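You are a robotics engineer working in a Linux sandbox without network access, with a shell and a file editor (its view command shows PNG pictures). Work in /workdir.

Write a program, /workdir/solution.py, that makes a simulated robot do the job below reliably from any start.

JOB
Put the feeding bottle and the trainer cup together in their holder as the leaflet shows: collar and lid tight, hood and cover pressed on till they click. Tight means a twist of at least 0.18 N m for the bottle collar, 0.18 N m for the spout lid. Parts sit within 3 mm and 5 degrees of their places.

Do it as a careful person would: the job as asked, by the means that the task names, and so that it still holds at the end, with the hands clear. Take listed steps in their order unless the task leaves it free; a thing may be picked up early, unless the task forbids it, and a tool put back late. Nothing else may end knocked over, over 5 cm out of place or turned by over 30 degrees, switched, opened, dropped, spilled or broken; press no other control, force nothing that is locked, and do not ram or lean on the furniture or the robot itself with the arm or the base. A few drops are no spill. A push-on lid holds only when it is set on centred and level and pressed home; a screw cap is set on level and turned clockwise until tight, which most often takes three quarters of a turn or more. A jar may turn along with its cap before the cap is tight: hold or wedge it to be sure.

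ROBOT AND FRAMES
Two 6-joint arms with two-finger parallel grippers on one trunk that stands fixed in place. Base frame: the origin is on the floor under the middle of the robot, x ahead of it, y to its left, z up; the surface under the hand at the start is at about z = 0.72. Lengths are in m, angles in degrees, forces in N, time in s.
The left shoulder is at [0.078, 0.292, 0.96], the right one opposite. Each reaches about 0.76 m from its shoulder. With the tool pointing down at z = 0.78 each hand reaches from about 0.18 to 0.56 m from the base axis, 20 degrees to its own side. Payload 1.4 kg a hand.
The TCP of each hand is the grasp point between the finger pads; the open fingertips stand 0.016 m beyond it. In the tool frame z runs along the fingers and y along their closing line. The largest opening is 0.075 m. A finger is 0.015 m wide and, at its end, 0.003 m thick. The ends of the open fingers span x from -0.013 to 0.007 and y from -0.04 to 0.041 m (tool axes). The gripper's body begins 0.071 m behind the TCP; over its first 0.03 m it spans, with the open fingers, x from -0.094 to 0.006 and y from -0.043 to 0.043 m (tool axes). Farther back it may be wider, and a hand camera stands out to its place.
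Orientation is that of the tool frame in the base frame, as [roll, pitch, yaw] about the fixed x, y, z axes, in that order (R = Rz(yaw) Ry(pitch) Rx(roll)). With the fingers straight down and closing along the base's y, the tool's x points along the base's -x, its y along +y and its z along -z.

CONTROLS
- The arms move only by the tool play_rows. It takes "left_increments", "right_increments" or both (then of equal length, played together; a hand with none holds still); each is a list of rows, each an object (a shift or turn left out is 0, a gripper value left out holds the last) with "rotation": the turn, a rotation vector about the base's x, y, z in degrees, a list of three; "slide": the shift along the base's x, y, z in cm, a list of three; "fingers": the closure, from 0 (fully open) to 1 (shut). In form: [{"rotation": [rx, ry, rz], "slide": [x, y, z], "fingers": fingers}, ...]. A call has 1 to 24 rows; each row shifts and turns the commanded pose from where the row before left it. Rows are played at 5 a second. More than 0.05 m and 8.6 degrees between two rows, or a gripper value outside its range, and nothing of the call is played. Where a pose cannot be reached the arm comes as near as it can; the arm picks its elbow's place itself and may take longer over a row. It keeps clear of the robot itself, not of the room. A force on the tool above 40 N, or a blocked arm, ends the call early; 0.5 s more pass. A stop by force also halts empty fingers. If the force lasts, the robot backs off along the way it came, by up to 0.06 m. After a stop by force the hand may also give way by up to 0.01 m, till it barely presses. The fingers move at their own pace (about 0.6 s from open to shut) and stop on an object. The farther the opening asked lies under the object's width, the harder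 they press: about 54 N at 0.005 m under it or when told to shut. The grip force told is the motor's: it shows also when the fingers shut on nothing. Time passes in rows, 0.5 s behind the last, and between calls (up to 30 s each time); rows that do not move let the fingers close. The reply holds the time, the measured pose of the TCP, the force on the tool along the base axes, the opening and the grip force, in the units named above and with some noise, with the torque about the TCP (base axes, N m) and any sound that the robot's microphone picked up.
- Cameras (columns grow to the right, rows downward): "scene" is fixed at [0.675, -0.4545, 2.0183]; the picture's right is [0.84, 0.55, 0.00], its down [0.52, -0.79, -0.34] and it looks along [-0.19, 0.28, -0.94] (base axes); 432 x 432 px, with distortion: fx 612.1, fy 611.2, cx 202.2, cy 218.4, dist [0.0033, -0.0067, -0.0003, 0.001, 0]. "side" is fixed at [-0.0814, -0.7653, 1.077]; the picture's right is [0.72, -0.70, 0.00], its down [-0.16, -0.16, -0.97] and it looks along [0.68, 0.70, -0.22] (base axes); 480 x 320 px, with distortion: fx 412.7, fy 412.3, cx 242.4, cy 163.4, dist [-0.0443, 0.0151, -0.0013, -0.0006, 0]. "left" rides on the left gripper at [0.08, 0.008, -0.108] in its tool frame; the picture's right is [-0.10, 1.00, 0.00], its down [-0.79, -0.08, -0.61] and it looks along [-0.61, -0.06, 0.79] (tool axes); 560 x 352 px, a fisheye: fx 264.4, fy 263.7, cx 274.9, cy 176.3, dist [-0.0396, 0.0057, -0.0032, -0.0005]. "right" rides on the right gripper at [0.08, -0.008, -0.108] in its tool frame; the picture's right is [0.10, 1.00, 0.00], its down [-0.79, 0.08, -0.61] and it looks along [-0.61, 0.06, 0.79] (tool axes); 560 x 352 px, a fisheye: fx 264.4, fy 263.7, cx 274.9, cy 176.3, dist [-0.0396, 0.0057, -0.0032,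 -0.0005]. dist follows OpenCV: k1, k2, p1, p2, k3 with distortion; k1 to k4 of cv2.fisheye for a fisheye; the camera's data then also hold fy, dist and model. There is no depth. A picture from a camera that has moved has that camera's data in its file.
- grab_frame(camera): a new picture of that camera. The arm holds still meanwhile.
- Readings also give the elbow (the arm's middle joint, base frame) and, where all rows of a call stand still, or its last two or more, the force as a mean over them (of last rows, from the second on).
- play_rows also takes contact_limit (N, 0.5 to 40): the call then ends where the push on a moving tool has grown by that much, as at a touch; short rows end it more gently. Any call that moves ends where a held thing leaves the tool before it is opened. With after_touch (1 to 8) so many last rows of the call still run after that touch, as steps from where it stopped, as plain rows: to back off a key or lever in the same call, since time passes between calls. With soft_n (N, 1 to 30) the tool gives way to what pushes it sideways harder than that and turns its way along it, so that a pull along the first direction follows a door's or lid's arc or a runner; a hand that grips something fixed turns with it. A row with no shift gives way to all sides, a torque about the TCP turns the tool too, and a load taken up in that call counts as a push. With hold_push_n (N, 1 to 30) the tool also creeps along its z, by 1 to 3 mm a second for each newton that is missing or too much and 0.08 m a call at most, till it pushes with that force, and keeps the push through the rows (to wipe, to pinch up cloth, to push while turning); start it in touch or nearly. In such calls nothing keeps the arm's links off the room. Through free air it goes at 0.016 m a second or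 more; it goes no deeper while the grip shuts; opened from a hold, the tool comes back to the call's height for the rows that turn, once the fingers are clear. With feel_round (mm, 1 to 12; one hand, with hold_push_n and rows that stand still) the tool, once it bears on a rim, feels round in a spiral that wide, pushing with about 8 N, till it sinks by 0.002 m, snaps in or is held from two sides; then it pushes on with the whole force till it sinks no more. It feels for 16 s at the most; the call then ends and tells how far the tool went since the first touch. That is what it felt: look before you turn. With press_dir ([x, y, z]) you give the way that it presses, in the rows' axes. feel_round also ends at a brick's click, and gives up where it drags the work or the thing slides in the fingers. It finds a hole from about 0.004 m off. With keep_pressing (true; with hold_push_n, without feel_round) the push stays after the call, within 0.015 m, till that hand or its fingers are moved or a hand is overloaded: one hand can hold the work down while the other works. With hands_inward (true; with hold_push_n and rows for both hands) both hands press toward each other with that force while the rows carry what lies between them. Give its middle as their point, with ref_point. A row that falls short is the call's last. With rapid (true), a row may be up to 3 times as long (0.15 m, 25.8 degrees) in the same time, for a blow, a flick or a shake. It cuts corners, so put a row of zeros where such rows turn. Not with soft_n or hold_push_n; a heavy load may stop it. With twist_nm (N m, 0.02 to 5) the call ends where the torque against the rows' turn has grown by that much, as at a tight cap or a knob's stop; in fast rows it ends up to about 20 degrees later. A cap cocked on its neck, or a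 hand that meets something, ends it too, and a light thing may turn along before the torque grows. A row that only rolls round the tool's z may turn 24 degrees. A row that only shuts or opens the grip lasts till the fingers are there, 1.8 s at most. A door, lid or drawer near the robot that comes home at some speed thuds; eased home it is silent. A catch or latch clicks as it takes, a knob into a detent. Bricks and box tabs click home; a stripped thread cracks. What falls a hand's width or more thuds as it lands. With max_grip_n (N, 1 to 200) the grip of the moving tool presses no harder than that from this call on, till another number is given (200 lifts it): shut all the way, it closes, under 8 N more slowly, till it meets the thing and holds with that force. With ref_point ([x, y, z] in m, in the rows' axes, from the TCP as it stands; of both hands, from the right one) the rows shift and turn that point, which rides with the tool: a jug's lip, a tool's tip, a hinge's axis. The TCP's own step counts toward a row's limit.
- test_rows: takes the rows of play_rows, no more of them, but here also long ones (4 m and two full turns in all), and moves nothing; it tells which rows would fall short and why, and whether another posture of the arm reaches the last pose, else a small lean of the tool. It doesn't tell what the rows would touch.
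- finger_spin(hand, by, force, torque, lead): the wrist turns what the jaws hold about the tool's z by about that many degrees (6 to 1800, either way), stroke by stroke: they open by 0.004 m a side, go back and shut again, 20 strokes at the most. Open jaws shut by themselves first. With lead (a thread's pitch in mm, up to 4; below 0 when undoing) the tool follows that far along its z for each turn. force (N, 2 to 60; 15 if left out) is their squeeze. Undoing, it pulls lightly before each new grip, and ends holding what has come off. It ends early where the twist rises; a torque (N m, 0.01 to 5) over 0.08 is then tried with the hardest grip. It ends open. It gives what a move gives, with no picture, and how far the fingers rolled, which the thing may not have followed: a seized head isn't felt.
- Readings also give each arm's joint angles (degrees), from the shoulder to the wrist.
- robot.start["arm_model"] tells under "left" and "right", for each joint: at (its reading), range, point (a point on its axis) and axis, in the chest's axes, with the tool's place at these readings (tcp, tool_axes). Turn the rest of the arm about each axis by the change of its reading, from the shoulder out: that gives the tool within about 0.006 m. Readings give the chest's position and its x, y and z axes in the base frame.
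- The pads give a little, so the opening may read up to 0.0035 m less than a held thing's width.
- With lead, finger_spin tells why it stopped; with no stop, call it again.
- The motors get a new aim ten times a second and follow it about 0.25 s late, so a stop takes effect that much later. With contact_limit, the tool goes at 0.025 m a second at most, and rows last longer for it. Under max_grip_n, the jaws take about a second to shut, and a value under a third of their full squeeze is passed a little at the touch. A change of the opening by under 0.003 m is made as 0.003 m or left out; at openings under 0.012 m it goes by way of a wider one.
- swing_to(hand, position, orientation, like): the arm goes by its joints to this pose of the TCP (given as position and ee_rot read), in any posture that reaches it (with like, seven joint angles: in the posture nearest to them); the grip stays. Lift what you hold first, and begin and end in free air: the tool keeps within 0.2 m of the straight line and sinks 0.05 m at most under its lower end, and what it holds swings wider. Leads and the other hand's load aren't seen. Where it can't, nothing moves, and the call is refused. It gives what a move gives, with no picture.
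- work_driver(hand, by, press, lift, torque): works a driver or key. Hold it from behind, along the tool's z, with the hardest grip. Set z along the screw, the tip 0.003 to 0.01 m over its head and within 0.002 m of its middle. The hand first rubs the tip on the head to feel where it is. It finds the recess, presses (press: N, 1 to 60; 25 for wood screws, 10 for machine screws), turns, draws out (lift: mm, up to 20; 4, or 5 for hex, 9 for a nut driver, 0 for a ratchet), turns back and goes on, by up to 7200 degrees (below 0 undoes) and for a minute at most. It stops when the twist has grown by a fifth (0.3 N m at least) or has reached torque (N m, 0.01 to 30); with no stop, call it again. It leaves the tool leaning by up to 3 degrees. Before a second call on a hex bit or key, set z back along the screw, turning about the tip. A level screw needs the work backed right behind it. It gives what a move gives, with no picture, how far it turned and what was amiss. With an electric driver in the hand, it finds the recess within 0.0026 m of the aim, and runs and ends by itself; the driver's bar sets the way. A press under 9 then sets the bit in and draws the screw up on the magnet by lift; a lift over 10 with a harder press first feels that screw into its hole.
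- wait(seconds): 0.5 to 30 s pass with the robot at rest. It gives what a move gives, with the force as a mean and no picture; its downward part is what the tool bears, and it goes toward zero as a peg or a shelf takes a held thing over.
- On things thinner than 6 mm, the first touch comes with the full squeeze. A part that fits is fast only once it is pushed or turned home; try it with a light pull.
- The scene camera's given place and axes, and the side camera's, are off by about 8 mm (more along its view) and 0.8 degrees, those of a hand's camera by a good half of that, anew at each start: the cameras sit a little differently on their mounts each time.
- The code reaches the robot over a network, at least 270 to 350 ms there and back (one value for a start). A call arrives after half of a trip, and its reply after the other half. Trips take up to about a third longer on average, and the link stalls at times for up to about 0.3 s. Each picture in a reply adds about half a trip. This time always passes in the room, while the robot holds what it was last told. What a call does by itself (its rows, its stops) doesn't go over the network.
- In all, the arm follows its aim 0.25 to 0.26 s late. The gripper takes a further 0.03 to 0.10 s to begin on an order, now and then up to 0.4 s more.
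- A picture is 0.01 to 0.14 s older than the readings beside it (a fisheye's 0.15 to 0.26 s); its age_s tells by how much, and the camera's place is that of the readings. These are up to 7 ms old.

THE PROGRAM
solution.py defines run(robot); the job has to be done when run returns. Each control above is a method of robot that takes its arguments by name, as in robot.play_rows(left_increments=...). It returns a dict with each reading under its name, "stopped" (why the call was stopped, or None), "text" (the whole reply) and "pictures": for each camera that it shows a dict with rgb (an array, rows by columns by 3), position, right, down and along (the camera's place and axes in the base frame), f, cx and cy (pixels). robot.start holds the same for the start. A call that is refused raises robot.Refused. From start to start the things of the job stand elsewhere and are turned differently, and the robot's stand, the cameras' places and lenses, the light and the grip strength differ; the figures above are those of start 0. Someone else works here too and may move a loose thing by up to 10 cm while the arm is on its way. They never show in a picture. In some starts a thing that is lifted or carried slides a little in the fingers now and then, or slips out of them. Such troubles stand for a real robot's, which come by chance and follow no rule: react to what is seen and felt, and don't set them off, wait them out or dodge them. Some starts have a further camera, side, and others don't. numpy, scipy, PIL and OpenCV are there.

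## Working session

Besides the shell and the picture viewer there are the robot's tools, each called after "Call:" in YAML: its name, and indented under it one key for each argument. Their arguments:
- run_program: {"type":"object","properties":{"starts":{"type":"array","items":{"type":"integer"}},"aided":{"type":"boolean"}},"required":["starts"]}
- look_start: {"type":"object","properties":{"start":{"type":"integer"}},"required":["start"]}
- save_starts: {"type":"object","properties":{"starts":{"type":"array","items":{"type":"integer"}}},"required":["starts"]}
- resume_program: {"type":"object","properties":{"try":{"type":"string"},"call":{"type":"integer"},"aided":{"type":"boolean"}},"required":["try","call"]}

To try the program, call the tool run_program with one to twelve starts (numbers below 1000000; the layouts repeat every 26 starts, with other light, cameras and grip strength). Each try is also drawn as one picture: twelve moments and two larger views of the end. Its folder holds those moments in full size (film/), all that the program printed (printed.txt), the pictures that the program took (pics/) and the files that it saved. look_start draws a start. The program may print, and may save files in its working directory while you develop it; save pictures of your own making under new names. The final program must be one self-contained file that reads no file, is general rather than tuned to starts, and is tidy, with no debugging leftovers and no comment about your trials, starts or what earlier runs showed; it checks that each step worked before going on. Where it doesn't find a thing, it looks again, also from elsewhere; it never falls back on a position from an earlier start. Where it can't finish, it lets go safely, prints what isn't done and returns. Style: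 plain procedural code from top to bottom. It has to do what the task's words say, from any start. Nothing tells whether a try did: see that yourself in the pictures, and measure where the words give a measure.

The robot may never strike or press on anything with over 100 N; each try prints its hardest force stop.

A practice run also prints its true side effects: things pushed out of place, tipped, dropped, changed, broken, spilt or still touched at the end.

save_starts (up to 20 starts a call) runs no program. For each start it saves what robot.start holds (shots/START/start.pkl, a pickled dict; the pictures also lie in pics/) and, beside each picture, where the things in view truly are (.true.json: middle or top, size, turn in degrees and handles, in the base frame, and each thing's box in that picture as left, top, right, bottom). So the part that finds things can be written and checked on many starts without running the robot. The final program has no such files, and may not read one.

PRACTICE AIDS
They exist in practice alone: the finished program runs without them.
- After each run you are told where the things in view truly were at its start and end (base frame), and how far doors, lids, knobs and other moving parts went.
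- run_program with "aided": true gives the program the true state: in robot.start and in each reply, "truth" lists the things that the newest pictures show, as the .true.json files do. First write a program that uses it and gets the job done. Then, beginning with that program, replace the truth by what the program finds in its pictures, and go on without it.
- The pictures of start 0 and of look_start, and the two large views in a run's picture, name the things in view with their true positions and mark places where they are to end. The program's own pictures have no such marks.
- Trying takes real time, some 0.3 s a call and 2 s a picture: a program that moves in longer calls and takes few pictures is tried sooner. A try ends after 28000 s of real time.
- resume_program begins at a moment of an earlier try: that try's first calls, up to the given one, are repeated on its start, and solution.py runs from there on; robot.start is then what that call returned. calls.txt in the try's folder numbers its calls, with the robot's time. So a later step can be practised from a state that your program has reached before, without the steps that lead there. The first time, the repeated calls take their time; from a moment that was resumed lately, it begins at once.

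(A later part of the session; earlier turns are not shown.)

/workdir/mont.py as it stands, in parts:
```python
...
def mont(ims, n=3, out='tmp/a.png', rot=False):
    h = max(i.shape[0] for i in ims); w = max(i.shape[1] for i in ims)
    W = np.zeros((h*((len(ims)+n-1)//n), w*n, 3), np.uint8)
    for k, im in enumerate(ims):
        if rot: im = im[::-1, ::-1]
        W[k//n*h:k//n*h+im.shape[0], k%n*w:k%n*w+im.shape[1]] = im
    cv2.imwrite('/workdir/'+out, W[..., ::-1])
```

Call:
run_program:
  starts: [2081,2083,2085,2094,2096,2086,2087,2092,2080,2089,2097,2101]

```text
start 2081: the program ran to its end; ended at 1170 s after 651 calls; force stops 0; side effects: none; picture: runs/039_start2081/film.png
truly, at the start (base frame, m): feeding bottle middle [0.534, 0.168, 0.789], turned -90.0 degrees; vent tube middle [0.554, 0.05, 0.77], turned -90.0 degrees; bottle teat middle [0.432, 0.165, 0.746], turned -90.0 degrees; trainer cup middle [0.538, -0.115, 0.77], turned -90.0 degrees; handle ring middle [0.532, -0.277, 0.744], turned -9.0 degrees; bottle collar middle [0.432, 0.248, 0.737], turned -90.0 degrees; bottle hood middle [0.534, 0.252, 0.747], turned -90.0 degrees; spout lid middle [0.432, -0.128, 0.749], turned -90.0 degrees; spout cover middle [0.414, -0.215, 0.742], turned -90.0 degrees; twin holder middle [0.452, 0.02, 0.736], turned -90.0 degrees; screwdriver middle [0.58, -0.469, 0.731], turned 84.0 degrees; drying tray middle [0.482, 0.02, 0.752], turned -90.0 degrees; cabinet top panel middle [0.234, -0.815, 0.74], turned -94.0 degrees
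truly, at the end (base frame, m): feeding bottle middle [0.457, 0.069, 0.794], turned -176.0 degrees; vent tube middle [0.456, 0.069, 0.825], turned -71.0 degrees; bottle teat middle [0.457, 0.069, 0.882], turned -115.0 degrees; trainer cup middle [0.454, -0.035, 0.775], turned 46.0 degrees; handle ring middle [0.455, -0.034, 0.777], turned -90.0 degrees; bottle collar middle [0.457, 0.069, 0.859], turned 43.0 degrees; bottle hood middle [0.457, 0.069, 0.888], turned -57.0 degrees; spout lid middle [0.454, -0.035, 0.826], turned -112.0 degrees; spout cover middle [0.454, -0.035, 0.841], turned -64.0 degrees; screwdriver middle [0.58, -0.469, 0.731], turned 84.0 degrees; screwdriver middle [0.618, 0.451, 0.733], turned 42.0 degrees; leaflet middle [0.713, -0.212, 0.853], turned -91.0 degrees; twin holder middle [0.455, 0.017, 0.736], turned -91.0 degrees; drying tray middle [0.482, 0.019, 0.752], turned -90.0 degrees
truly, parts that move: right pink door pivot pin slides from 0 (shut) to 8 (open) mm: -0 at the start, -0 to -0 on the way, -0 at the end; left teal door pivot pin slides from 0 (shut) to 8 (open) mm: -0 at the start, -0 to -0 on the way, -0 at the end; left pink door pivot pin slides from 0 (shut) to 8 (open) mm: -0 at the start, -0 to -0 on the way, -0 at the end; left orange cabinet door turns from 0 (shut) to 150 (open) degrees: 0 at the start, 0 to 0 on the way, 0 at the end; loose left panel upper front barb slides from 0 (shut) to 4 (open) mm: -0 at the start, -0 to -0 on the way, -0 at the end; loose right panel upper rear barb slides from 0 (shut) to 4 (open) mm: -0 at the start, -0 to -0 on the way, -0 at the end; right orange cabinet door turns from 0 (shut) to 150 (open) degrees: 0 at the start, 0 to 0 on the way, 0 at the end; left orange door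 handle screw turns from 0 (shut) to 720 (open) degrees: 0 at the start, 0 to 0 on the way, 0 at the end
Trouble: the bottle is not seen in the fingers.
The collar is tight at a twist of 0.28 N m.
The lid is tight at a twist of 0.25 N m.
The bottle and the cup are put together.

start 2083: the program ran to its end; ended at 1149 s after 663 calls; force stops 0; side effects: none; picture: runs/039_start2083/film.png
truly, at the start (base frame, m): feeding bottle middle [0.534, 0.118, 0.789], turned -90.0 degrees; vent tube middle [0.554, 0.0, 0.77], turned -90.0 degrees; bottle teat middle [0.432, 0.115, 0.746], turned -90.0 degrees; trainer cup middle [0.538, -0.165, 0.77], turned -90.0 degrees; handle ring middle [0.52, -0.316, 0.746], turned -132.0 degrees; bottle collar middle [0.432, 0.198, 0.737], turned -90.0 degrees; bottle hood middle [0.534, 0.202, 0.747], turned -90.0 degrees; spout lid middle [0.432, -0.178, 0.749], turned -90.0 degrees; spout cover middle [0.414, -0.265, 0.742], turned -90.0 degrees; twin holder middle [0.452, -0.03, 0.736], turned -90.0 degrees; drying tray middle [0.482, -0.03, 0.752], turned -90.0 degrees; screwdriver middle [0.618, 0.401, 0.733], turned 42.0 degrees; microfibre cloth middle [0.765, 0.12, 0.726], its own corners [[0.659, 0.159, 0.723], [0.681, 0.022, 0.732], [0.786, 0.189, 0.728], [0.846, 0.219, 0.724]], 62% lying open
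truly, at the end (base frame, m): feeding bottle middle [0.451, 0.024, 0.794], turned 16.0 degrees; vent tube middle [0.451, 0.024, 0.825], turned 25.0 degrees; bottle teat middle [0.451, 0.024, 0.882], turned -51.0 degrees; trainer cup middle [0.452, -0.081, 0.775], turned 166.0 degrees; handle ring middle [0.452, -0.081, 0.777], turned -90.0 degrees; bottle collar middle [0.451, 0.024, 0.859], turned 154.0 degrees; bottle hood middle [0.451, 0.024, 0.888], turned -72.0 degrees; spout lid middle [0.452, -0.081, 0.826], turned 5.0 degrees; spout cover middle [0.452, -0.081, 0.841], turned -66.0 degrees; screwdriver middle [0.58, -0.519, 0.731], turned 84.0 degrees; screwdriver middle [0.618, 0.401, 0.733], turned 42.0 degrees; leaflet middle [0.714, -0.242, 0.853], turned -90.0 degrees; twin holder middle [0.451, -0.029, 0.736], turned -90.0 degrees; loose right pink cabinet door middle [0.592, 0.677, 0.855], turned 132.0 degrees; drying tray middle [0.482, -0.03, 0.752], turned -90.0 degrees
truly, parts that move: right pink door pivot pin slides from 0 (shut) to 8 (open) mm: -0 at the start, -0 to -0 on the way, -0 at the end; left teal door pivot pin slides from 0 (shut) to 8 (open) mm: -0 at the start, -0 to -0 on the way, -0 at the end; left teal door handle screw turns from 0 (shut) to 720 (open) degrees: -0 at the start, -0 to -0 on the way, -0 at the end; left pink door pivot pin slides from 0 (shut) to 8 (open) mm: -0 at the start, -0 to -0 on the way, -0 at the end; left orange cabinet door turns from 0 (shut) to 150 (open) degrees: 0 at the start, 0 to 0 on the way, 0 at the end; loose left panel upper front barb slides from 0 (shut) to 4 (open) mm: -0 at the start, -0 to -0 on the way, -0 at the end; loose right panel upper rear barb slides from 0 (shut) to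 4 (open) mm: -0 at the start, -0 to -0 on the way, -0 at the end; left orange door handle screw turns from 0 (shut) to 720 (open) degrees: 0 at the start, 0 to 0 on the way, 0 at the end
Trouble: the teat has been moved.
The collar is tight at a twist of 0.31 N m.
Trouble: the ring is not where it was.
The lid is tight at a twist of 0.30 N m.
The bottle and the cup are put together.

start 2085: the program ran to its end; ended at 1004 s after 580 calls; force stops 0; side effects: none; picture: runs/039_start2085/film.png
truly, at the start (base frame, m): feeding bottle middle [0.534, 0.218, 0.789], turned -90.0 degrees; vent tube middle [0.554, 0.1, 0.77], turned -90.0 degrees; bottle teat middle [0.432, 0.215, 0.746], turned -90.0 degrees; trainer cup middle [0.538, -0.065, 0.77], turned -90.0 degrees; handle ring middle [0.356, -0.024, 0.744], turned 84.0 degrees; bottle collar middle [0.432, 0.298, 0.737], turned -90.0 degrees; bottle hood middle [0.534, 0.302, 0.747], turned -90.0 degrees; spout lid middle [0.432, -0.078, 0.749], turned -90.0 degrees; spout cover middle [0.414, -0.165, 0.742], turned -90.0 degrees; twin holder middle [0.452, 0.07, 0.736], turned -90.0 degrees; drying tray middle [0.482, 0.07, 0.752], turned -90.0 degrees; leaflet middle [0.713, -0.16, 0.853], turned -88.0 degrees; screwdriver middle [0.58, -0.418, 0.731], turned 84.0 degrees
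truly, at the end (base frame, m): feeding bottle middle [0.454, 0.118, 0.794], turned 23.0 degrees; vent tube middle [0.454, 0.118, 0.825], turned 57.0 degrees; bottle teat middle [0.454, 0.118, 0.882], turned -9.0 degrees; trainer cup middle [0.452, 0.014, 0.775], turned -62.0 degrees; handle ring middle [0.452, 0.014, 0.777], turned 88.0 degrees; bottle collar middle [0.454, 0.118, 0.859], turned 166.0 degrees; bottle hood middle [0.454, 0.118, 0.888], turned -74.0 degrees; spout lid middle [0.452, 0.014, 0.826], turned 82.0 degrees; spout cover middle [0.452, 0.014, 0.841], turned -113.0 degrees; screwdriver middle [0.58, -0.418, 0.731], turned 84.0 degrees; screwdriver middle [0.618, 0.501, 0.733], turned 42.0 degrees; leaflet middle [0.713, -0.16, 0.853], turned -88.0 degrees; twin holder middle [0.453, 0.067, 0.736], turned -91.0 degrees; drying tray middle [0.482, 0.069, 0.752], turned -90.0 degrees; loose right pink cabinet door middle [0.592, 0.777, 0.855], turned 132.0 degrees
truly, parts that move: left teal door pivot pin slides from 0 (shut) to 8 (open) mm: -0 at the start, -0 to -0 on the way, -0 at the end; left teal door handle screw turns from 0 (shut) to 720 (open) degrees: -0 at the start, -0 to -0 on the way, -0 at the end; left pink door pivot pin slides from 0 (shut) to 8 (open) mm: -0 at the start, -0 to -0 on the way, -0 at the end; left orange cabinet door turns from 0 (shut) to 150 (open) degrees: 0 at the start, 0 to 0 on the way, 0 at the end; loose left panel upper front barb slides from 0 (shut) to 4 (open) mm: -0 at the start, -0 to -0 on the way, -0 at the end; left orange door handle screw turns from 0 (shut) to 720 (open) degrees: 0 at the start, 0 to 0 on the way, 0 at the end; loose right panel upper rear barb slides from 0 (shut) to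 4 (open) mm: -0 at the start, -0 to -0 on the way, -0 at the end; right orange cabinet door turns from 0 (shut) to 150 (open) degrees: 0 at the start, 0 to 0 on the way, 0 at the end
The collar is tight at a twist of 0.22 N m.
The lid is tight at a twist of 0.26 N m.
The bottle and the cup are put together.

start 2094: the program ran to its end; ended at 1160 s after 724 calls; force stops 0; side effects: none; picture: runs/039_start2094/film.png
truly, at the start (base frame, m): feeding bottle middle [0.534, 0.218, 0.789], turned -90.0 degrees; vent tube middle [0.554, 0.1, 0.77], turned -90.0 degrees; bottle teat middle [0.432, 0.215, 0.746], turned -90.0 degrees; trainer cup middle [0.538, -0.065, 0.77], turned -90.0 degrees; handle ring middle [0.523, -0.219, 0.746], turned 43.0 degrees; bottle collar middle [0.432, 0.298, 0.737], turned -90.0 degrees; bottle hood middle [0.534, 0.302, 0.747], turned -90.0 degrees; spout lid middle [0.432, -0.078, 0.749], turned -90.0 degrees; spout cover middle [0.414, -0.165, 0.742], turned -90.0 degrees; twin holder middle [0.452, 0.07, 0.736], turned -90.0 degrees; drying tray middle [0.482, 0.07, 0.752], turned -90.0 degrees; screwdriver middle [0.58, -0.419, 0.731], turned 84.0 degrees; cabinet top panel middle [0.234, -0.765, 0.74], turned -94.0 degrees
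truly, at the end (base frame, m): feeding bottle middle [0.453, 0.123, 0.794], turned -4.0 degrees; vent tube middle [0.453, 0.123, 0.825], turned 37.0 degrees; bottle teat middle [0.453, 0.123, 0.882], turned -13.0 degrees; trainer cup middle [0.454, 0.018, 0.775], turned -171.0 degrees; handle ring middle [0.453, 0.019, 0.777], turned -91.0 degrees; bottle collar middle [0.453, 0.123, 0.859], turned 45.0 degrees; bottle hood middle [0.453, 0.123, 0.888], turned -57.0 degrees; spout lid middle [0.454, 0.018, 0.826], turned 58.0 degrees; spout cover middle [0.454, 0.018, 0.841], turned -40.0 degrees; screwdriver middle [0.58, -0.419, 0.731], turned 84.0 degrees; screwdriver middle [0.618, 0.501, 0.733], turned 42.0 degrees; leaflet middle [0.716, -0.161, 0.853], turned -93.0 degrees; twin holder middle [0.453, 0.07, 0.736], turned -90.0 degrees; drying tray middle [0.482, 0.07, 0.752], turned -90.0 degrees; loose right pink cabinet door middle [0.592, 0.777, 0.855], turned 132.0 degrees
truly, parts that move: left teal door pivot pin slides from 0 (shut) to 8 (open) mm: -0 at the start, -0 to -0 on the way, -0 at the end; left teal door handle screw turns from 0 (shut) to 720 (open) degrees: -0 at the start, -0 to -0 on the way, -0 at the end; left pink door pivot pin slides from 0 (shut) to 8 (open) mm: -0 at the start, -0 to -0 on the way, -0 at the end; left orange cabinet door turns from 0 (shut) to 150 (open) degrees: 0 at the start, 0 to 0 on the way, 0 at the end; loose left panel upper front barb slides from 0 (shut) to 4 (open) mm: -0 at the start, -0 to -0 on the way, -0 at the end; loose right panel upper rear barb slides from 0 (shut) to 4 (open) mm: -0 at the start, -0 to -0 on the way, -0 at the end; left orange door handle screw turns from 0 (shut) to 720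 (open) degrees: 0 at the start, 0 to 0 on the way, 0 at the end; right orange cabinet door turns from 0 (shut) to 150 (open) degrees: 0 at the start, 0 to 0 on the way, 0 at the end
The collar is tight at a twist of 0.26 N m.
Trouble: the ring is not where it was.
The lid is tight at a twist of 0.23 N m.
Trouble: the cover has been moved.
The bottle and the cup are put together.

start 2096: the program ran to its end; ended at 1135 s after 639 calls; force stops 0; side effects: none; picture: runs/039_start2096/film.png
truly, at the start (base frame, m): feeding bottle middle [0.534, 0.168, 0.789], turned -90.0 degrees; vent tube middle [0.554, 0.05, 0.77], turned -90.0 degrees; bottle teat middle [0.432, 0.165, 0.746], turned -90.0 degrees; trainer cup middle [0.538, -0.115, 0.77], turned -90.0 degrees; handle ring middle [0.521, -0.272, 0.746], turned 126.0 degrees; bottle collar middle [0.432, 0.248, 0.737], turned -90.0 degrees; bottle hood middle [0.534, 0.252, 0.747], turned -90.0 degrees; spout lid middle [0.432, -0.128, 0.749], turned -90.0 degrees; spout cover middle [0.414, -0.215, 0.742], turned -90.0 degrees; screwdriver middle [0.58, -0.469, 0.731], turned 84.0 degrees; cabinet top panel middle [0.234, -0.815, 0.74], turned -94.0 degrees; screwdriver middle [0.618, 0.451, 0.733], turned 42.0 degrees; loose right pink cabinet door middle [0.592, 0.727, 0.855], turned 132.0 degrees
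truly, at the end (base frame, m): feeding bottle middle [0.454, 0.072, 0.794], turned 19.0 degrees; vent tube middle [0.454, 0.072, 0.825], turned 43.0 degrees; bottle teat middle [0.454, 0.072, 0.882], turned -20.0 degrees; trainer cup middle [0.454, -0.032, 0.775], turned 99.0 degrees; handle ring middle [0.455, -0.032, 0.777], turned 90.0 degrees; bottle collar middle [0.454, 0.072, 0.859], turned 159.0 degrees; bottle hood middle [0.454, 0.072, 0.888], turned -75.0 degrees; spout lid middle [0.454, -0.032, 0.826], turned -79.0 degrees; spout cover middle [0.454, -0.032, 0.841], turned -68.0 degrees; screwdriver middle [0.58, -0.469, 0.731], turned 84.0 degrees; screwdriver middle [0.618, 0.451, 0.733], turned 42.0 degrees; leaflet middle [0.715, -0.21, 0.853], turned -90.0 degrees; drying tray middle [0.482, 0.02, 0.752], turned -90.0 degrees; twin holder middle [0.454, 0.02, 0.736], turned -90.0 degrees; loose right pink cabinet door middle [0.592, 0.727, 0.855], turned 132.0 degrees
truly, parts that move: left teal door handle screw turns from 0 (shut) to 720 (open) degrees: -0 at the start, -0 to -0 on the way, -0 at the end; left teal door pivot pin slides from 0 (shut) to 8 (open) mm: -0 at the start, -0 to -0 on the way, -0 at the end; left pink door pivot pin slides from 0 (shut) to 8 (open) mm: -0 at the start, -0 to -0 on the way, -0 at the end; left orange cabinet door turns from 0 (shut) to 150 (open) degrees: 0 at the start, 0 to 0 on the way, 0 at the end; loose left panel upper front barb slides from 0 (shut) to 4 (open) mm: -0 at the start, -0 to -0 on the way, -0 at the end; loose right panel upper rear barb slides from 0 (shut) to 4 (open) mm: -0 at the start, -0 to -0 on the way, -0 at the end; right orange cabinet door turns from 0 (shut) to 150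 (open) degrees: 0 at the start, 0 to 0 on the way, 0 at the end; left orange door handle screw turns from 0 (shut) to 720 (open) degrees: 0 at the start, 0 to 0 on the way, 0 at the end
The collar is tight at a twist of 0.22 N m.
Trouble: the ring is not where it was.
The lid is tight at a twist of 0.27 N m.
The bottle and the cup are put together.

start 2086: the program ran to its end; ended at 1119 s after 695 calls; force stops 0; side effects: none; picture: runs/039_start2086/film.png
truly, at the start (base frame, m): feeding bottle middle [0.584, 0.168, 0.789], turned -90.0 degrees; vent tube middle [0.604, 0.05, 0.77], turned -90.0 degrees; bottle teat middle [0.482, 0.165, 0.746], turned -90.0 degrees; trainer cup middle [0.588, -0.115, 0.77], turned -90.0 degrees; handle ring middle [0.572, -0.208, 0.759], turned 0.0 degrees; bottle collar middle [0.482, 0.248, 0.737], turned -90.0 degrees; bottle hood middle [0.584, 0.252, 0.747], turned -90.0 degrees; spout lid middle [0.482, -0.128, 0.749], turned -90.0 degrees; spout cover middle [0.464, -0.215, 0.742], turned -90.0 degrees; twin holder middle [0.502, 0.02, 0.736], turned -90.0 degrees; screwdriver middle [0.63, -0.468, 0.731], turned 84.0 degrees; drying tray middle [0.532, 0.02, 0.752], turned -90.0 degrees; cabinet top panel middle [0.284, -0.815, 0.74], turned -94.0 degrees
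truly, at the end (base frame, m): feeding bottle middle [0.504, 0.069, 0.794], turned 6.0 degrees; vent tube middle [0.504, 0.069, 0.825], turned 43.0 degrees; bottle teat middle [0.504, 0.069, 0.882], turned -17.0 degrees; trainer cup middle [0.501, -0.035, 0.775], turned -159.0 degrees; handle ring middle [0.501, -0.035, 0.777], turned -92.0 degrees; bottle collar middle [0.504, 0.069, 0.859], turned 155.0 degrees; bottle hood middle [0.504, 0.069, 0.888], turned -72.0 degrees; spout lid middle [0.501, -0.035, 0.826], turned -8.0 degrees; spout cover middle [0.501, -0.035, 0.841], turned -90.0 degrees; screwdriver middle [0.63, -0.468, 0.731], turned 84.0 degrees; screwdriver middle [0.668, 0.451, 0.733], turned 42.0 degrees
truly, parts that move: left teal door pivot pin slides from 0 (shut) to 8 (open) mm: -0 at the start, -0 to -0 on the way, -0 at the end; left teal door handle screw turns from 0 (shut) to 720 (open) degrees: -0 at the start, -0 to -0 on the way, -0 at the end; left pink door pivot pin slides from 0 (shut) to 8 (open) mm: -0 at the start, -0 to -0 on the way, -0 at the end; left orange cabinet door turns from 0 (shut) to 150 (open) degrees: 0 at the start, 0 to 0 on the way, 0 at the end; loose right panel upper rear barb slides from 0 (shut) to 4 (open) mm: -0 at the start, -0 to -0 on the way, -0 at the end; loose left panel upper front barb slides from 0 (shut) to 4 (open) mm: -0 at the start, -0 to -0 on the way, -0 at the end; right orange cabinet door turns from 0 (shut) to 150 (open) degrees: 0 at the start, 0 to 0 on the way, 0 at the end; left orange door handle screw turns from 0 (shut) to 720 (open) degrees: 0 at the start, 0 to 0 on the way, 0 at the end
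The collar is tight at a twist of 0.23 N m.
The lid is tight at a twist of 0.29 N m.
The bottle and the cup are put together.

start 2087: the program ran to its end; ended at 1137 s after 688 calls; force stops 0; side effects: none; picture: runs/039_start2087/film.png
truly, at the start (base frame, m): feeding bottle middle [0.584, 0.168, 0.789], turned -90.0 degrees; vent tube middle [0.604, 0.05, 0.77], turned -90.0 degrees; bottle teat middle [0.482, 0.165, 0.746], turned -90.0 degrees; trainer cup middle [0.588, -0.115, 0.77], turned -90.0 degrees; handle ring middle [0.572, -0.208, 0.759], turned 0.0 degrees; bottle collar middle [0.482, 0.248, 0.737], turned -90.0 degrees; bottle hood middle [0.584, 0.252, 0.747], turned -90.0 degrees; spout lid middle [0.482, -0.128, 0.749], turned -90.0 degrees; spout cover middle [0.464, -0.215, 0.742], turned -90.0 degrees; twin holder middle [0.502, 0.02, 0.736], turned -90.0 degrees; drying tray middle [0.532, 0.02, 0.752], turned -90.0 degrees; screwdriver middle [0.63, -0.469, 0.731], turned 84.0 degrees; cabinet top panel middle [0.284, -0.815, 0.74], turned -94.0 degrees
truly, at the end (base frame, m): feeding bottle middle [0.503, 0.071, 0.794], turned 143.0 degrees; vent tube middle [0.503, 0.071, 0.825], turned -178.0 degrees; bottle teat middle [0.503, 0.071, 0.882], turned 119.0 degrees; trainer cup middle [0.501, -0.032, 0.775], turned -152.0 degrees; handle ring middle [0.502, -0.032, 0.777], turned -89.0 degrees; bottle collar middle [0.503, 0.071, 0.859], turned -77.0 degrees; bottle hood middle [0.503, 0.071, 0.888], turned -74.0 degrees; spout lid middle [0.501, -0.032, 0.826], turned -5.0 degrees; spout cover middle [0.501, -0.032, 0.841], turned -93.0 degrees; screwdriver middle [0.63, -0.469, 0.731],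 turned 84.0 degrees; screwdriver middle [0.668, 0.451, 0.733], turned 42.0 degrees
truly, parts that move: left teal door handle screw turns from 0 (shut) to 720 (open) degrees: -0 at the start, -0 to -0 on the way, -0 at the end; left teal door pivot pin slides from 0 (shut) to 8 (open) mm: -0 at the start, -0 to -0 on the way, -0 at the end; left pink door pivot pin slides from 0 (shut) to 8 (open) mm: -0 at the start, -0 to -0 on the way, -0 at the end; left orange cabinet door turns from 0 (shut) to 150 (open) degrees: 0 at the start, 0 to 0 on the way, 0 at the end; loose left panel upper front barb slides from 0 (shut) to 4 (open) mm: -0 at the start, -0 to -0 on the way, -0 at the end; loose right panel upper rear barb slides from 0 (shut) to 4 (open) mm: -0 at the start, -0 to -0 on the way, -0 at the end; right orange cabinet door turns from 0 (shut) to 150 (open) degrees: 0 at the start, 0 to 0 on the way, 0 at the end; left orange door handle screw turns from 0 (shut) to 720 (open) degrees: 0 at the start, 0 to 0 on the way, 0 at the end
The collar is tight at a twist of 0.27 N m.
The lid is tight at a twist of 0.25 N m.
The bottle and the cup are put together.

start 2092: the program ran to its end; ended at 1174 s after 741 calls; force stops 0; side effects: none; picture: runs/039_start2092/film.png
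truly, at the start (base frame, m): feeding bottle middle [0.584, 0.168, 0.789], turned -90.0 degrees; vent tube middle [0.604, 0.05, 0.77], turned -90.0 degrees; bottle teat middle [0.482, 0.165, 0.746], turned -90.0 degrees; trainer cup middle [0.588, -0.115, 0.77], turned -90.0 degrees; handle ring middle [0.572, -0.208, 0.759], turned 0.0 degrees; bottle collar middle [0.482, 0.248, 0.737], turned -90.0 degrees; bottle hood middle [0.584, 0.252, 0.747], turned -90.0 degrees; spout lid middle [0.482, -0.128, 0.749], turned -90.0 degrees; spout cover middle [0.464, -0.215, 0.742], turned -90.0 degrees; twin holder middle [0.502, 0.02, 0.736], turned -90.0 degrees; drying tray middle [0.532, 0.02, 0.752], turned -90.0 degrees; screwdriver middle [0.63, -0.469, 0.731], turned 84.0 degrees; leaflet middle [0.77, -0.208, 0.853], turned -92.0 degrees
truly, at the end (base frame, m): feeding bottle middle [0.501, 0.067, 0.794], turned 7.0 degrees; vent tube middle [0.501, 0.067, 0.825], turned 36.0 degrees; bottle teat middle [0.501, 0.067, 0.882], turned -16.0 degrees; trainer cup middle [0.497, -0.036, 0.775], turned 168.0 degrees; handle ring middle [0.497, -0.036, 0.777], turned -91.0 degrees; bottle collar middle [0.501, 0.067, 0.859], turned 103.0 degrees; bottle hood middle [0.501, 0.067, 0.888], turned -60.0 degrees; spout lid middle [0.497, -0.036, 0.826], turned -8.0 degrees; spout cover middle [0.497, -0.036, 0.841], turned -17.0 degrees; right pink door handle screw middle [0.491, 0.683, 0.884], turned to 0.0 degrees (shut 0.0, open 720.0); screwdriver middle [0.63, -0.469, 0.731], turned 84.0 degrees; right pink door pivot pin middle [0.458, 0.699, 0.866], slid to -0.0 (shut 0.0, open 0.008); screwdriver middle [0.668, 0.451, 0.733], turned 42.0 degrees
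truly, parts that move: right pink door handle screw turns from 0 (shut) to 720 (open) degrees: 0 at the start, 0 to 0 on the way, 0 at the end; right pink door pivot pin slides from 0 (shut) to 8 (open) mm: -0 at the start, -0 to -0 on the way, -0 at the end; left teal door pivot pin slides from 0 (shut) to 8 (open) mm: -0 at the start, -0 to -0 on the way, -0 at the end; left teal door handle screw turns from 0 (shut) to 720 (open) degrees: -0 at the start, -0 to -0 on the way, -0 at the end; left pink door pivot pin slides from 0 (shut) to 8 (open) mm: -0 at the start, -0 to -0 on the way, -0 at the end; left orange cabinet door turns from 0 (shut) to 150 (open) degrees: 0 at the start, 0 to 0 on the way, 0 at the end; right orange cabinet door turns from 0 (shut) to 150 (open) degrees: 0 at the start, 0 to 0 on the way, 0 at the end; left orange door handle screw turns from 0 (shut) to 720 (open) degrees: 0 at the start, 0 to 0 on the way, 0 at the end
Trouble: the collar has been moved.
The collar is tight at a twist of 0.29 N m.
The lid is tight at a twist of 0.22 N m.
The bottle and the cup are put together.

start 2080: the program ran to its end; ended at 1064 s after 632 calls; force stops 0; side effects: none; picture: runs/039_start2080/film.png
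truly, at the start (base frame, m): feeding bottle middle [0.534, 0.118, 0.789], turned -90.0 degrees; vent tube middle [0.554, 0.0, 0.77], turned -90.0 degrees; bottle teat middle [0.432, 0.115, 0.746], turned -90.0 degrees; trainer cup middle [0.538, -0.165, 0.77], turned -90.0 degrees; handle ring middle [0.522, -0.258, 0.759], turned 0.0 degrees; bottle collar middle [0.432, 0.198, 0.737], turned -90.0 degrees; bottle hood middle [0.534, 0.202, 0.747], turned -90.0 degrees; spout lid middle [0.432, -0.178, 0.749], turned -90.0 degrees; spout cover middle [0.414, -0.265, 0.742], turned -90.0 degrees; twin holder middle [0.452, -0.03, 0.736], turned -90.0 degrees; drying tray middle [0.482, -0.03, 0.752], turned -90.0 degrees; screwdriver middle [0.58, -0.519, 0.731], turned 84.0 degrees; screwdriver middle [0.618, 0.401, 0.733], turned 42.0 degrees
truly, at the end (base frame, m): feeding bottle middle [0.455, 0.021, 0.794], turned 19.0 degrees; vent tube middle [0.455, 0.021, 0.825], turned 43.0 degrees; bottle teat middle [0.455, 0.021, 0.882], turned -15.0 degrees; trainer cup middle [0.453, -0.083, 0.775], turned -14.0 degrees; handle ring middle [0.453, -0.083, 0.777], turned 89.0 degrees; bottle collar middle [0.455, 0.021, 0.859], turned 159.0 degrees; bottle hood middle [0.455, 0.021, 0.888], turned -68.0 degrees; spout lid middle [0.453, -0.083, 0.826], turned 175.0 degrees; spout cover middle [0.453, -0.083, 0.841], turned -91.0 degrees; screwdriver middle [0.58, -0.519, 0.731], turned 84.0 degrees; screwdriver middle [0.618, 0.401, 0.733], turned 42.0 degrees; leaflet middle [0.72, -0.25, 0.853], turned -89.0 degrees; twin holder middle [0.454, -0.032, 0.736], turned -91.0 degrees; drying tray middle [0.482, -0.03, 0.752], turned -90.0 degrees
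truly, parts that move: right pink door handle screw turns from 0 (shut) to 720 (open) degrees: 0 at the start, 0 to 0 on the way, 0 at the end; right pink door pivot pin slides from 0 (shut) to 8 (open) mm: -0 at the start, -0 to -0 on the way, -0 at the end; right teal door pivot pin slides from 0 (shut) to 8 (open) mm: -0 at the start, -0 to -0 on the way, -0 at the end; left teal door pivot pin slides from 0 (shut) to 8 (open) mm: -0 at the start, -0 to -0 on the way, -0 at the end; left teal door handle screw turns from 0 (shut) to 720 (open) degrees: -0 at the start, -0 to -0 on the way, -0 at the end; left pink door pivot pin slides from 0 (shut) to 8 (open) mm: -0 at the start, -0 to -0 on the way, -0 at the end; left orange cabinet door turns from 0 (shut) to 150 (open) degrees: 0 at the start, 0 to 0 on the way, 0 at the end; right orange cabinet door turns from 0 (shut) to 150 (open) degrees: 0 at the start, 0 to 0 on the way, 0 at the end
The collar is tight at a twist of 0.31 N m.
The lid is tight at a twist of 0.31 N m.
The bottle and the cup are put together.

start 2089: the program ran to its end; ended at 1039 s after 612 calls; force stops 0; side effects: none; picture: runs/039_start2089/film.png
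truly, at the start (base frame, m): feeding bottle middle [0.534, 0.068, 0.789], turned -90.0 degrees; vent tube middle [0.554, -0.05, 0.77], turned -90.0 degrees; bottle teat middle [0.432, 0.065, 0.746], turned -90.0 degrees; trainer cup middle [0.538, -0.215, 0.77], turned -90.0 degrees; handle ring middle [0.522, -0.308, 0.759], turned 0.0 degrees; bottle collar middle [0.432, 0.148, 0.737], turned -90.0 degrees; bottle hood middle [0.534, 0.152, 0.747], turned -90.0 degrees; spout lid middle [0.432, -0.228, 0.749], turned -90.0 degrees; spout cover middle [0.414, -0.315, 0.742], turned -90.0 degrees; twin holder middle [0.452, -0.08, 0.736], turned -90.0 degrees; drying tray middle [0.482, -0.08, 0.752], turned -90.0 degrees; leaflet middle [0.71, -0.317, 0.853], turned -89.0 degrees
truly, at the end (base frame, m): feeding bottle middle [0.452, -0.029, 0.794], turned -3.0 degrees; vent tube middle [0.452, -0.029, 0.825], turned 16.0 degrees; bottle teat middle [0.453, -0.029, 0.882], turned -41.0 degrees; trainer cup middle [0.45, -0.134, 0.775], turned 179.0 degrees; handle ring middle [0.45, -0.134, 0.777], turned -90.0 degrees; bottle collar middle [0.452, -0.029, 0.859], turned 140.0 degrees; bottle hood middle [0.452, -0.029, 0.888], turned -72.0 degrees; spout lid middle [0.45, -0.134, 0.826], turned -17.0 degrees; spout cover middle [0.45, -0.134, 0.841], turned -63.0 degrees; screwdriver middle [0.58, -0.569, 0.731], turned 84.0 degrees; screwdriver middle [0.618, 0.351, 0.733], turned 42.0 degrees; leaflet middle [0.71, -0.317, 0.853], turned -89.0 degrees; drying tray middle [0.482, -0.08, 0.752], turned -90.0 degrees; twin holder middle [0.451, -0.081, 0.736], turned -91.0 degrees; loose right pink cabinet door middle [0.592, 0.627, 0.855], turned 132.0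 degrees
truly, parts that move: right pink door handle screw turns from 0 (shut) to 720 (open) degrees: 0 at the start, 0 to 0 on the way, 0 at the end; right pink door pivot pin slides from 0 (shut) to 8 (open) mm: -0 at the start, -0 to -0 on the way, -0 at the end; right teal door pivot pin slides from 0 (shut) to 8 (open) mm: -0 at the start, -0 to -0 on the way, -0 at the end; left teal door pivot pin slides from 0 (shut) to 8 (open) mm: -0 at the start, -0 to -0 on the way, -0 at the end; left teal door handle screw turns from 0 (shut) to 720 (open) degrees: -0 at the start, -0 to -0 on the way, -0 at the end; left pink door pivot pin slides from 0 (shut) to 8 (open) mm: -0 at the start, -0 to -0 on the way, -0 at the end; left orange cabinet door turns from 0 (shut) to 150 (open) degrees: 0 at the start, 0 to 0 on the way, 0 at the end; loose left panel upper front barb slides from 0 (shut) to 4 (open) mm: -0 at the start, -0 to -0 on the way, -0 at the end
The collar is tight at a twist of 0.24 N m.
The lid is tight at a twist of 0.23 N m.
The bottle and the cup are put together.

start 2097: the program ran to its end; ended at 959 s after 596 calls; force stops 0; side effects: none; picture: runs/039_start2097/film.png
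truly, at the start (base frame, m): feeding bottle middle [0.534, 0.118, 0.789], turned -90.0 degrees; vent tube middle [0.554, 0.0, 0.77], turned -90.0 degrees; bottle teat middle [0.432, 0.115, 0.746], turned -90.0 degrees; trainer cup middle [0.538, -0.165, 0.77], turned -90.0 degrees; handle ring middle [0.522, -0.258, 0.759], turned 0.0 degrees; bottle collar middle [0.432, 0.198, 0.737], turned -90.0 degrees; bottle hood middle [0.534, 0.202, 0.747], turned -90.0 degrees; spout lid middle [0.432, -0.178, 0.749], turned -90.0 degrees; spout cover middle [0.414, -0.265, 0.742], turned -90.0 degrees; twin holder middle [0.452, -0.03, 0.736], turned -90.0 degrees; drying tray middle [0.482, -0.03, 0.752], turned -90.0 degrees; screwdriver middle [0.58, -0.519, 0.731], turned 84.0 degrees
truly, at the end (base frame, m): feeding bottle middle [0.451, 0.023, 0.794], turned 7.0 degrees; vent tube middle [0.451, 0.024, 0.825], turned 33.0 degrees; bottle teat middle [0.451, 0.024, 0.882], turned -18.0 degrees; trainer cup middle [0.451, -0.08, 0.775], turned 162.0 degrees; handle ring middle [0.451, -0.08, 0.777], turned -91.0 degrees; bottle collar middle [0.451, 0.023, 0.859], turned 147.0 degrees; bottle hood middle [0.451, 0.023, 0.888], turned -43.0 degrees; spout lid middle [0.451, -0.08, 0.826], turned -16.0 degrees; spout cover middle [0.451, -0.08, 0.841], turned -53.0 degrees; screwdriver middle [0.58, -0.519, 0.731], turned 84.0 degrees; screwdriver middle [0.618, 0.401, 0.733], turned 42.0 degrees; leaflet middle [0.72, -0.233, 0.853], turned -89.0 degrees; drying tray middle [0.482, -0.03, 0.752], turned -90.0 degrees; twin holder middle [0.451, -0.029, 0.736], turned -90.0 degrees; loose right pink cabinet door middle [0.592, 0.677, 0.855], turned 132.0 degrees
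truly, parts that move: right pink door pivot pin slides from 0 (shut) to 8 (open) mm: -0 at the start, -0 to -0 on the way, -0 at the end; right pink door handle screw turns from 0 (shut) to 720 (open) degrees: 0 at the start, 0 to 0 on the way, 0 at the end; right teal door pivot pin slides from 0 (shut) to 8 (open) mm: -0 at the start, -0 to -0 on the way, -0 at the end; left teal door pivot pin slides from 0 (shut) to 8 (open) mm: -0 at the start, -0 to -0 on the way, -0 at the end; left teal door handle screw turns from 0 (shut) to 720 (open) degrees: -0 at the start, -0 to -0 on the way, -0 at the end; left pink door pivot pin slides from 0 (shut) to 8 (open) mm: -0 at the start, -0 to -0 on the way, -0 at the end; left orange cabinet door turns from 0 (shut) to 150 (open) degrees: 0 at the start, 0 to 0 on the way, 0 at the end; loose left panel upper front barb slides from 0 (shut) to 4 (open) mm: -0 at the start, -0 to -0 on the way, -0 at the end
The collar is tight at a twist of 0.23 N m.
The lid is tight at a twist of 0.25 N m.
The bottle and the cup are put together.

start 2101: the program ran to its end; ended at 1045 s after 620 calls; force stops 0; side effects: none; picture: runs/039_start2101/film.png
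truly, at the start (base frame, m): feeding bottle middle [0.534, 0.118, 0.789], turned -90.0 degrees; vent tube middle [0.554, 0.0, 0.77], turned -90.0 degrees; bottle teat middle [0.432, 0.115, 0.746], turned -90.0 degrees; trainer cup middle [0.538, -0.165, 0.77], turned -90.0 degrees; handle ring middle [0.522, -0.258, 0.759], turned 0.0 degrees; bottle collar middle [0.432, 0.198, 0.737], turned -90.0 degrees; bottle hood middle [0.534, 0.202, 0.747], turned -90.0 degrees; spout lid middle [0.432, -0.178, 0.749], turned -90.0 degrees; spout cover middle [0.414, -0.265, 0.742], turned -90.0 degrees; right pink door pivot pin middle [0.408, 0.649, 0.866], slid to -0.0 (shut 0.0, open 0.008); screwdriver middle [0.58, -0.519, 0.731], turned 84.0 degrees; loose right pink cabinet door middle [0.592, 0.677, 0.855], turned 132.0 degrees; screwdriver middle [0.618, 0.401, 0.733], turned 42.0 degrees; cabinet top panel middle [0.234, -0.865, 0.74], turned -94.0 degrees; loose left teal cabinet door middle [0.644, 0.66, 0.75], turned 117.0 degrees; loose right teal cabinet door middle [0.661, 0.687, 0.776], turned 116.0 degrees
truly, at the end (base frame, m): feeding bottle middle [0.457, 0.02, 0.794], turned 14.0 degrees; vent tube middle [0.457, 0.02, 0.825], turned 22.0 degrees; bottle teat middle [0.457, 0.02, 0.882], turned -14.0 degrees; trainer cup middle [0.455, -0.084, 0.775], turned 148.0 degrees; handle ring middle [0.455, -0.084, 0.777], turned -90.0 degrees; bottle collar middle [0.457, 0.02, 0.859], turned 154.0 degrees; bottle hood middle [0.457, 0.02, 0.888], turned -71.0 degrees; spout lid middle [0.455, -0.084, 0.826], turned -34.0 degrees; spout cover middle [0.455, -0.084, 0.841], turned -94.0 degrees; screwdriver middle [0.58, -0.519, 0.731], turned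 84.0 degrees; screwdriver middle [0.618, 0.401, 0.733], turned 42.0 degrees; leaflet middle [0.715, -0.26, 0.853], turned -90.0 degrees; drying tray middle [0.483, -0.03, 0.752], turned -90.0 degrees; twin holder middle [0.456, -0.032, 0.736], turned -91.0 degrees
truly, parts that move: right pink door pivot pin slides from 0 (shut) to 8 (open) mm: -0 at the start, -0 to -0 on the way, -0 at the end; right pink door handle screw turns from 0 (shut) to 720 (open) degrees: 0 at the start, 0 to 0 on the way, 0 at the end; right teal door pivot pin slides from 0 (shut) to 8 (open) mm: -0 at the start, -0 to -0 on the way, -0 at the end; left teal door pivot pin slides from 0 (shut) to 8 (open) mm: -0 at the start, -0 to -0 on the way, -0 at the end; left teal door handle screw turns from 0 (shut) to 720 (open) degrees: -0 at the start, -0 to -0 on the way, -0 at the end; left pink door pivot pin slides from 0 (shut) to 8 (open) mm: -0 at the start, -0 to -0 on the way, -0 at the end; left orange cabinet door turns from 0 (shut) to 150 (open) degrees: 0 at the start, 0 to 0 on the way, 0 at the end; loose left panel upper front barb slides from 0 (shut) to 4 (open) mm: -0 at the start, -0 to -0 on the way, -0 at the end
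The collar is tight at a twist of 0.21 N m.
The lid is tight at a twist of 0.23 N m.
The bottle and the cup are put together.
```

View /workdir/runs/039_start2081/film.png

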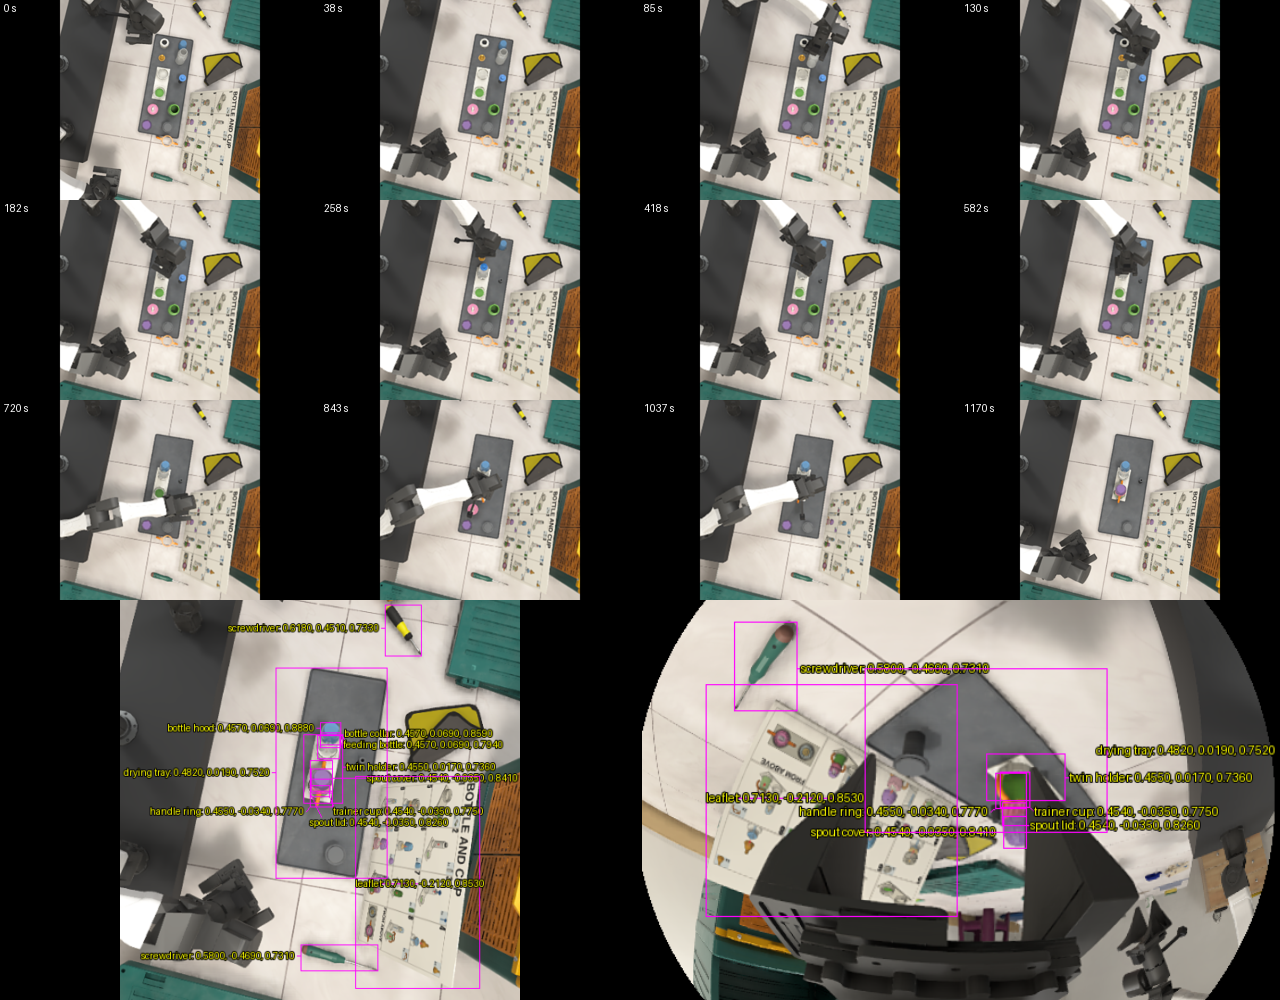

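```bash
cd /workdir && cat pics.py mont.py && sed -n 1,75p runs/039_start2081/calls.txt | cut -c1-200; ls runs/039_start2081/pics | head -40
```

```text
# pics.py run cols n1 n2 ... : montage of saved pictures
import sys, glob, cv2, numpy as np
from mont import mont
ims=[]
for n in sys.argv[3:]:
    f=glob.glob(f'/workdir/runs/{sys.argv[1]}/pics/{int(n):03d}_*.png')[0]
    im=np.ascontiguousarray(cv2.imread(f)[::-1,::-1,::-1]); cv2.putText(im,f.split('/')[-1][:-4],(5,18),0,.6,(255,255,255),2); ims.append(im)
mont(ims,int(sys.argv[2]))
import sys, pickle, numpy as np, cv2
def mont(ims, n=3, out='tmp/a.png', rot=False):
    h = max(i.shape[0] for i in ims); w = max(i.shape[1] for i in ims)
    W = np.zeros((h*((len(ims)+n-1)//n), w*n, 3), np.uint8)
    for k, im in enumerate(ims):
        if rot: im = im[::-1, ::-1]
        W[k//n*h:k//n*h+im.shape[0], k%n*w:k%n*w+im.shape[1]] = im
    cv2.imwrite('/workdir/'+out, W[..., ::-1])
1 4.2 s play_rows
2 4.6 s grab_frame
3 7.6 s play_rows
4 8.0 s grab_frame
5 8.7 s grab_frame
6 11.0 s play_rows
7 15.4 s play_rows
8 15.7 s grab_frame
9 20.9 s play_rows
10 21.2 s grab_frame
11 24.5 s play_rows
12 25.6 s play_rows
13 29.4 s play_rows
14 29.8 s grab_frame
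15 33.9 s play_rows
16 34.3 s grab_frame
17 38.3 s play_rows
18 41.8 s play_rows
19 43.4 s play_rows
20 43.8 s grab_frame
21 45.7 s play_rows
22 48.6 s play_rows
23 49.0 s grab_frame
24 50.8 s play_rows
25 51.9 s play_rows
26 53.0 s play_rows
27 54.0 s play_rows
28 54.4 s grab_frame
29 57.5 s play_rows
30 57.9 s grab_frame
31 60.3 s play_rows
32 60.6 s grab_frame
33 66.7 s grab_frame
34 74.3 s play_rows
35 75.9 s play_rows
36 79.8 s play_rows
37 80.9 s play_rows
38 82.1 s play_rows
39 83.2 s play_rows
40 84.3 s play_rows
41 85.5 s play_rows
42 86.7 s play_rows
43 87.9 s play_rows
44 89.6 s play_rows
45 91.3 s play_rows
46 93.6 s play_rows
47 95.3 s play_rows
48 99.3 s play_rows
49 103.0 s play_rows
50 104.2 s play_rows
51 104.5 s grab_frame
52 113.5 s play_rows
53 113.9 s grab_frame
54 122.6 s play_rows
55 123.7 s play_rows
56 124.1 s grab_frame
57 128.1 s play_rows
58 129.5 s play_rows
59 129.9 s grab_frame
60 131.6 s play_rows
61 134.6 s play_rows
62 134.9 s grab_frame
63 136.7 s play_rows
64 137.1 s grab_frame
65 140.0 s play_rows
66 140.3 s grab_frame
67 142.7 s play_rows
68 143.0 s grab_frame
69 145.6 s play_rows
70 147.4 s play_rows
71 148.7 s play_rows
72 152.6 s play_rows
73 153.0 s grab_frame
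74 153.5 s grab_frame
75 156.7 s play_rows
000_left.json
000_left.png
000_right.json
000_right.png
000_scene.json
000_scene.png
000_side.json
000_side.png
002_left.json
002_left.png
005_right.json
005_right.png
006_scene.json
006_scene.png
010_left.json
010_left.png
013_left.json
013_left.png
018_right.json
018_right.png
020_right.json
020_right.png
026_left.json
026_left.png
030_left.json
030_left.png
036_left.json
036_left.png
038_left.json
038_left.png
041_left.json
041_left.png
042_left.json
042_left.png
066_left.json
066_left.png
070_left.json
070_left.png
074_left.json
074_left.png
```

```bash
cd /workdir && python3 pics.py 039_start2081 3 30 36 38 41 42 66 && cp tmp/a.png tmp/b.png && python3 - <<'EOF'
import glob, cv2, numpy as np
from mont import mont
ims=[]
for d in sorted(glob.glob('runs/039_*')):
    fs=sorted(glob.glob(d+'/pics/*_right.png'), key=lambda f:int(f.split('/')[-1].split('_')[0]))
    im=np.ascontiguousarray(cv2.imread(fs[-1])[::-1,::-1,::-1][40:352, 90:470]); cv2.putText(im,d[-4:],(5,18),0,.6,(255,0,0),2); ims.append(im)
mont(ims,4,'tmp/c.png')
EOF
```

```text
(no output)
```

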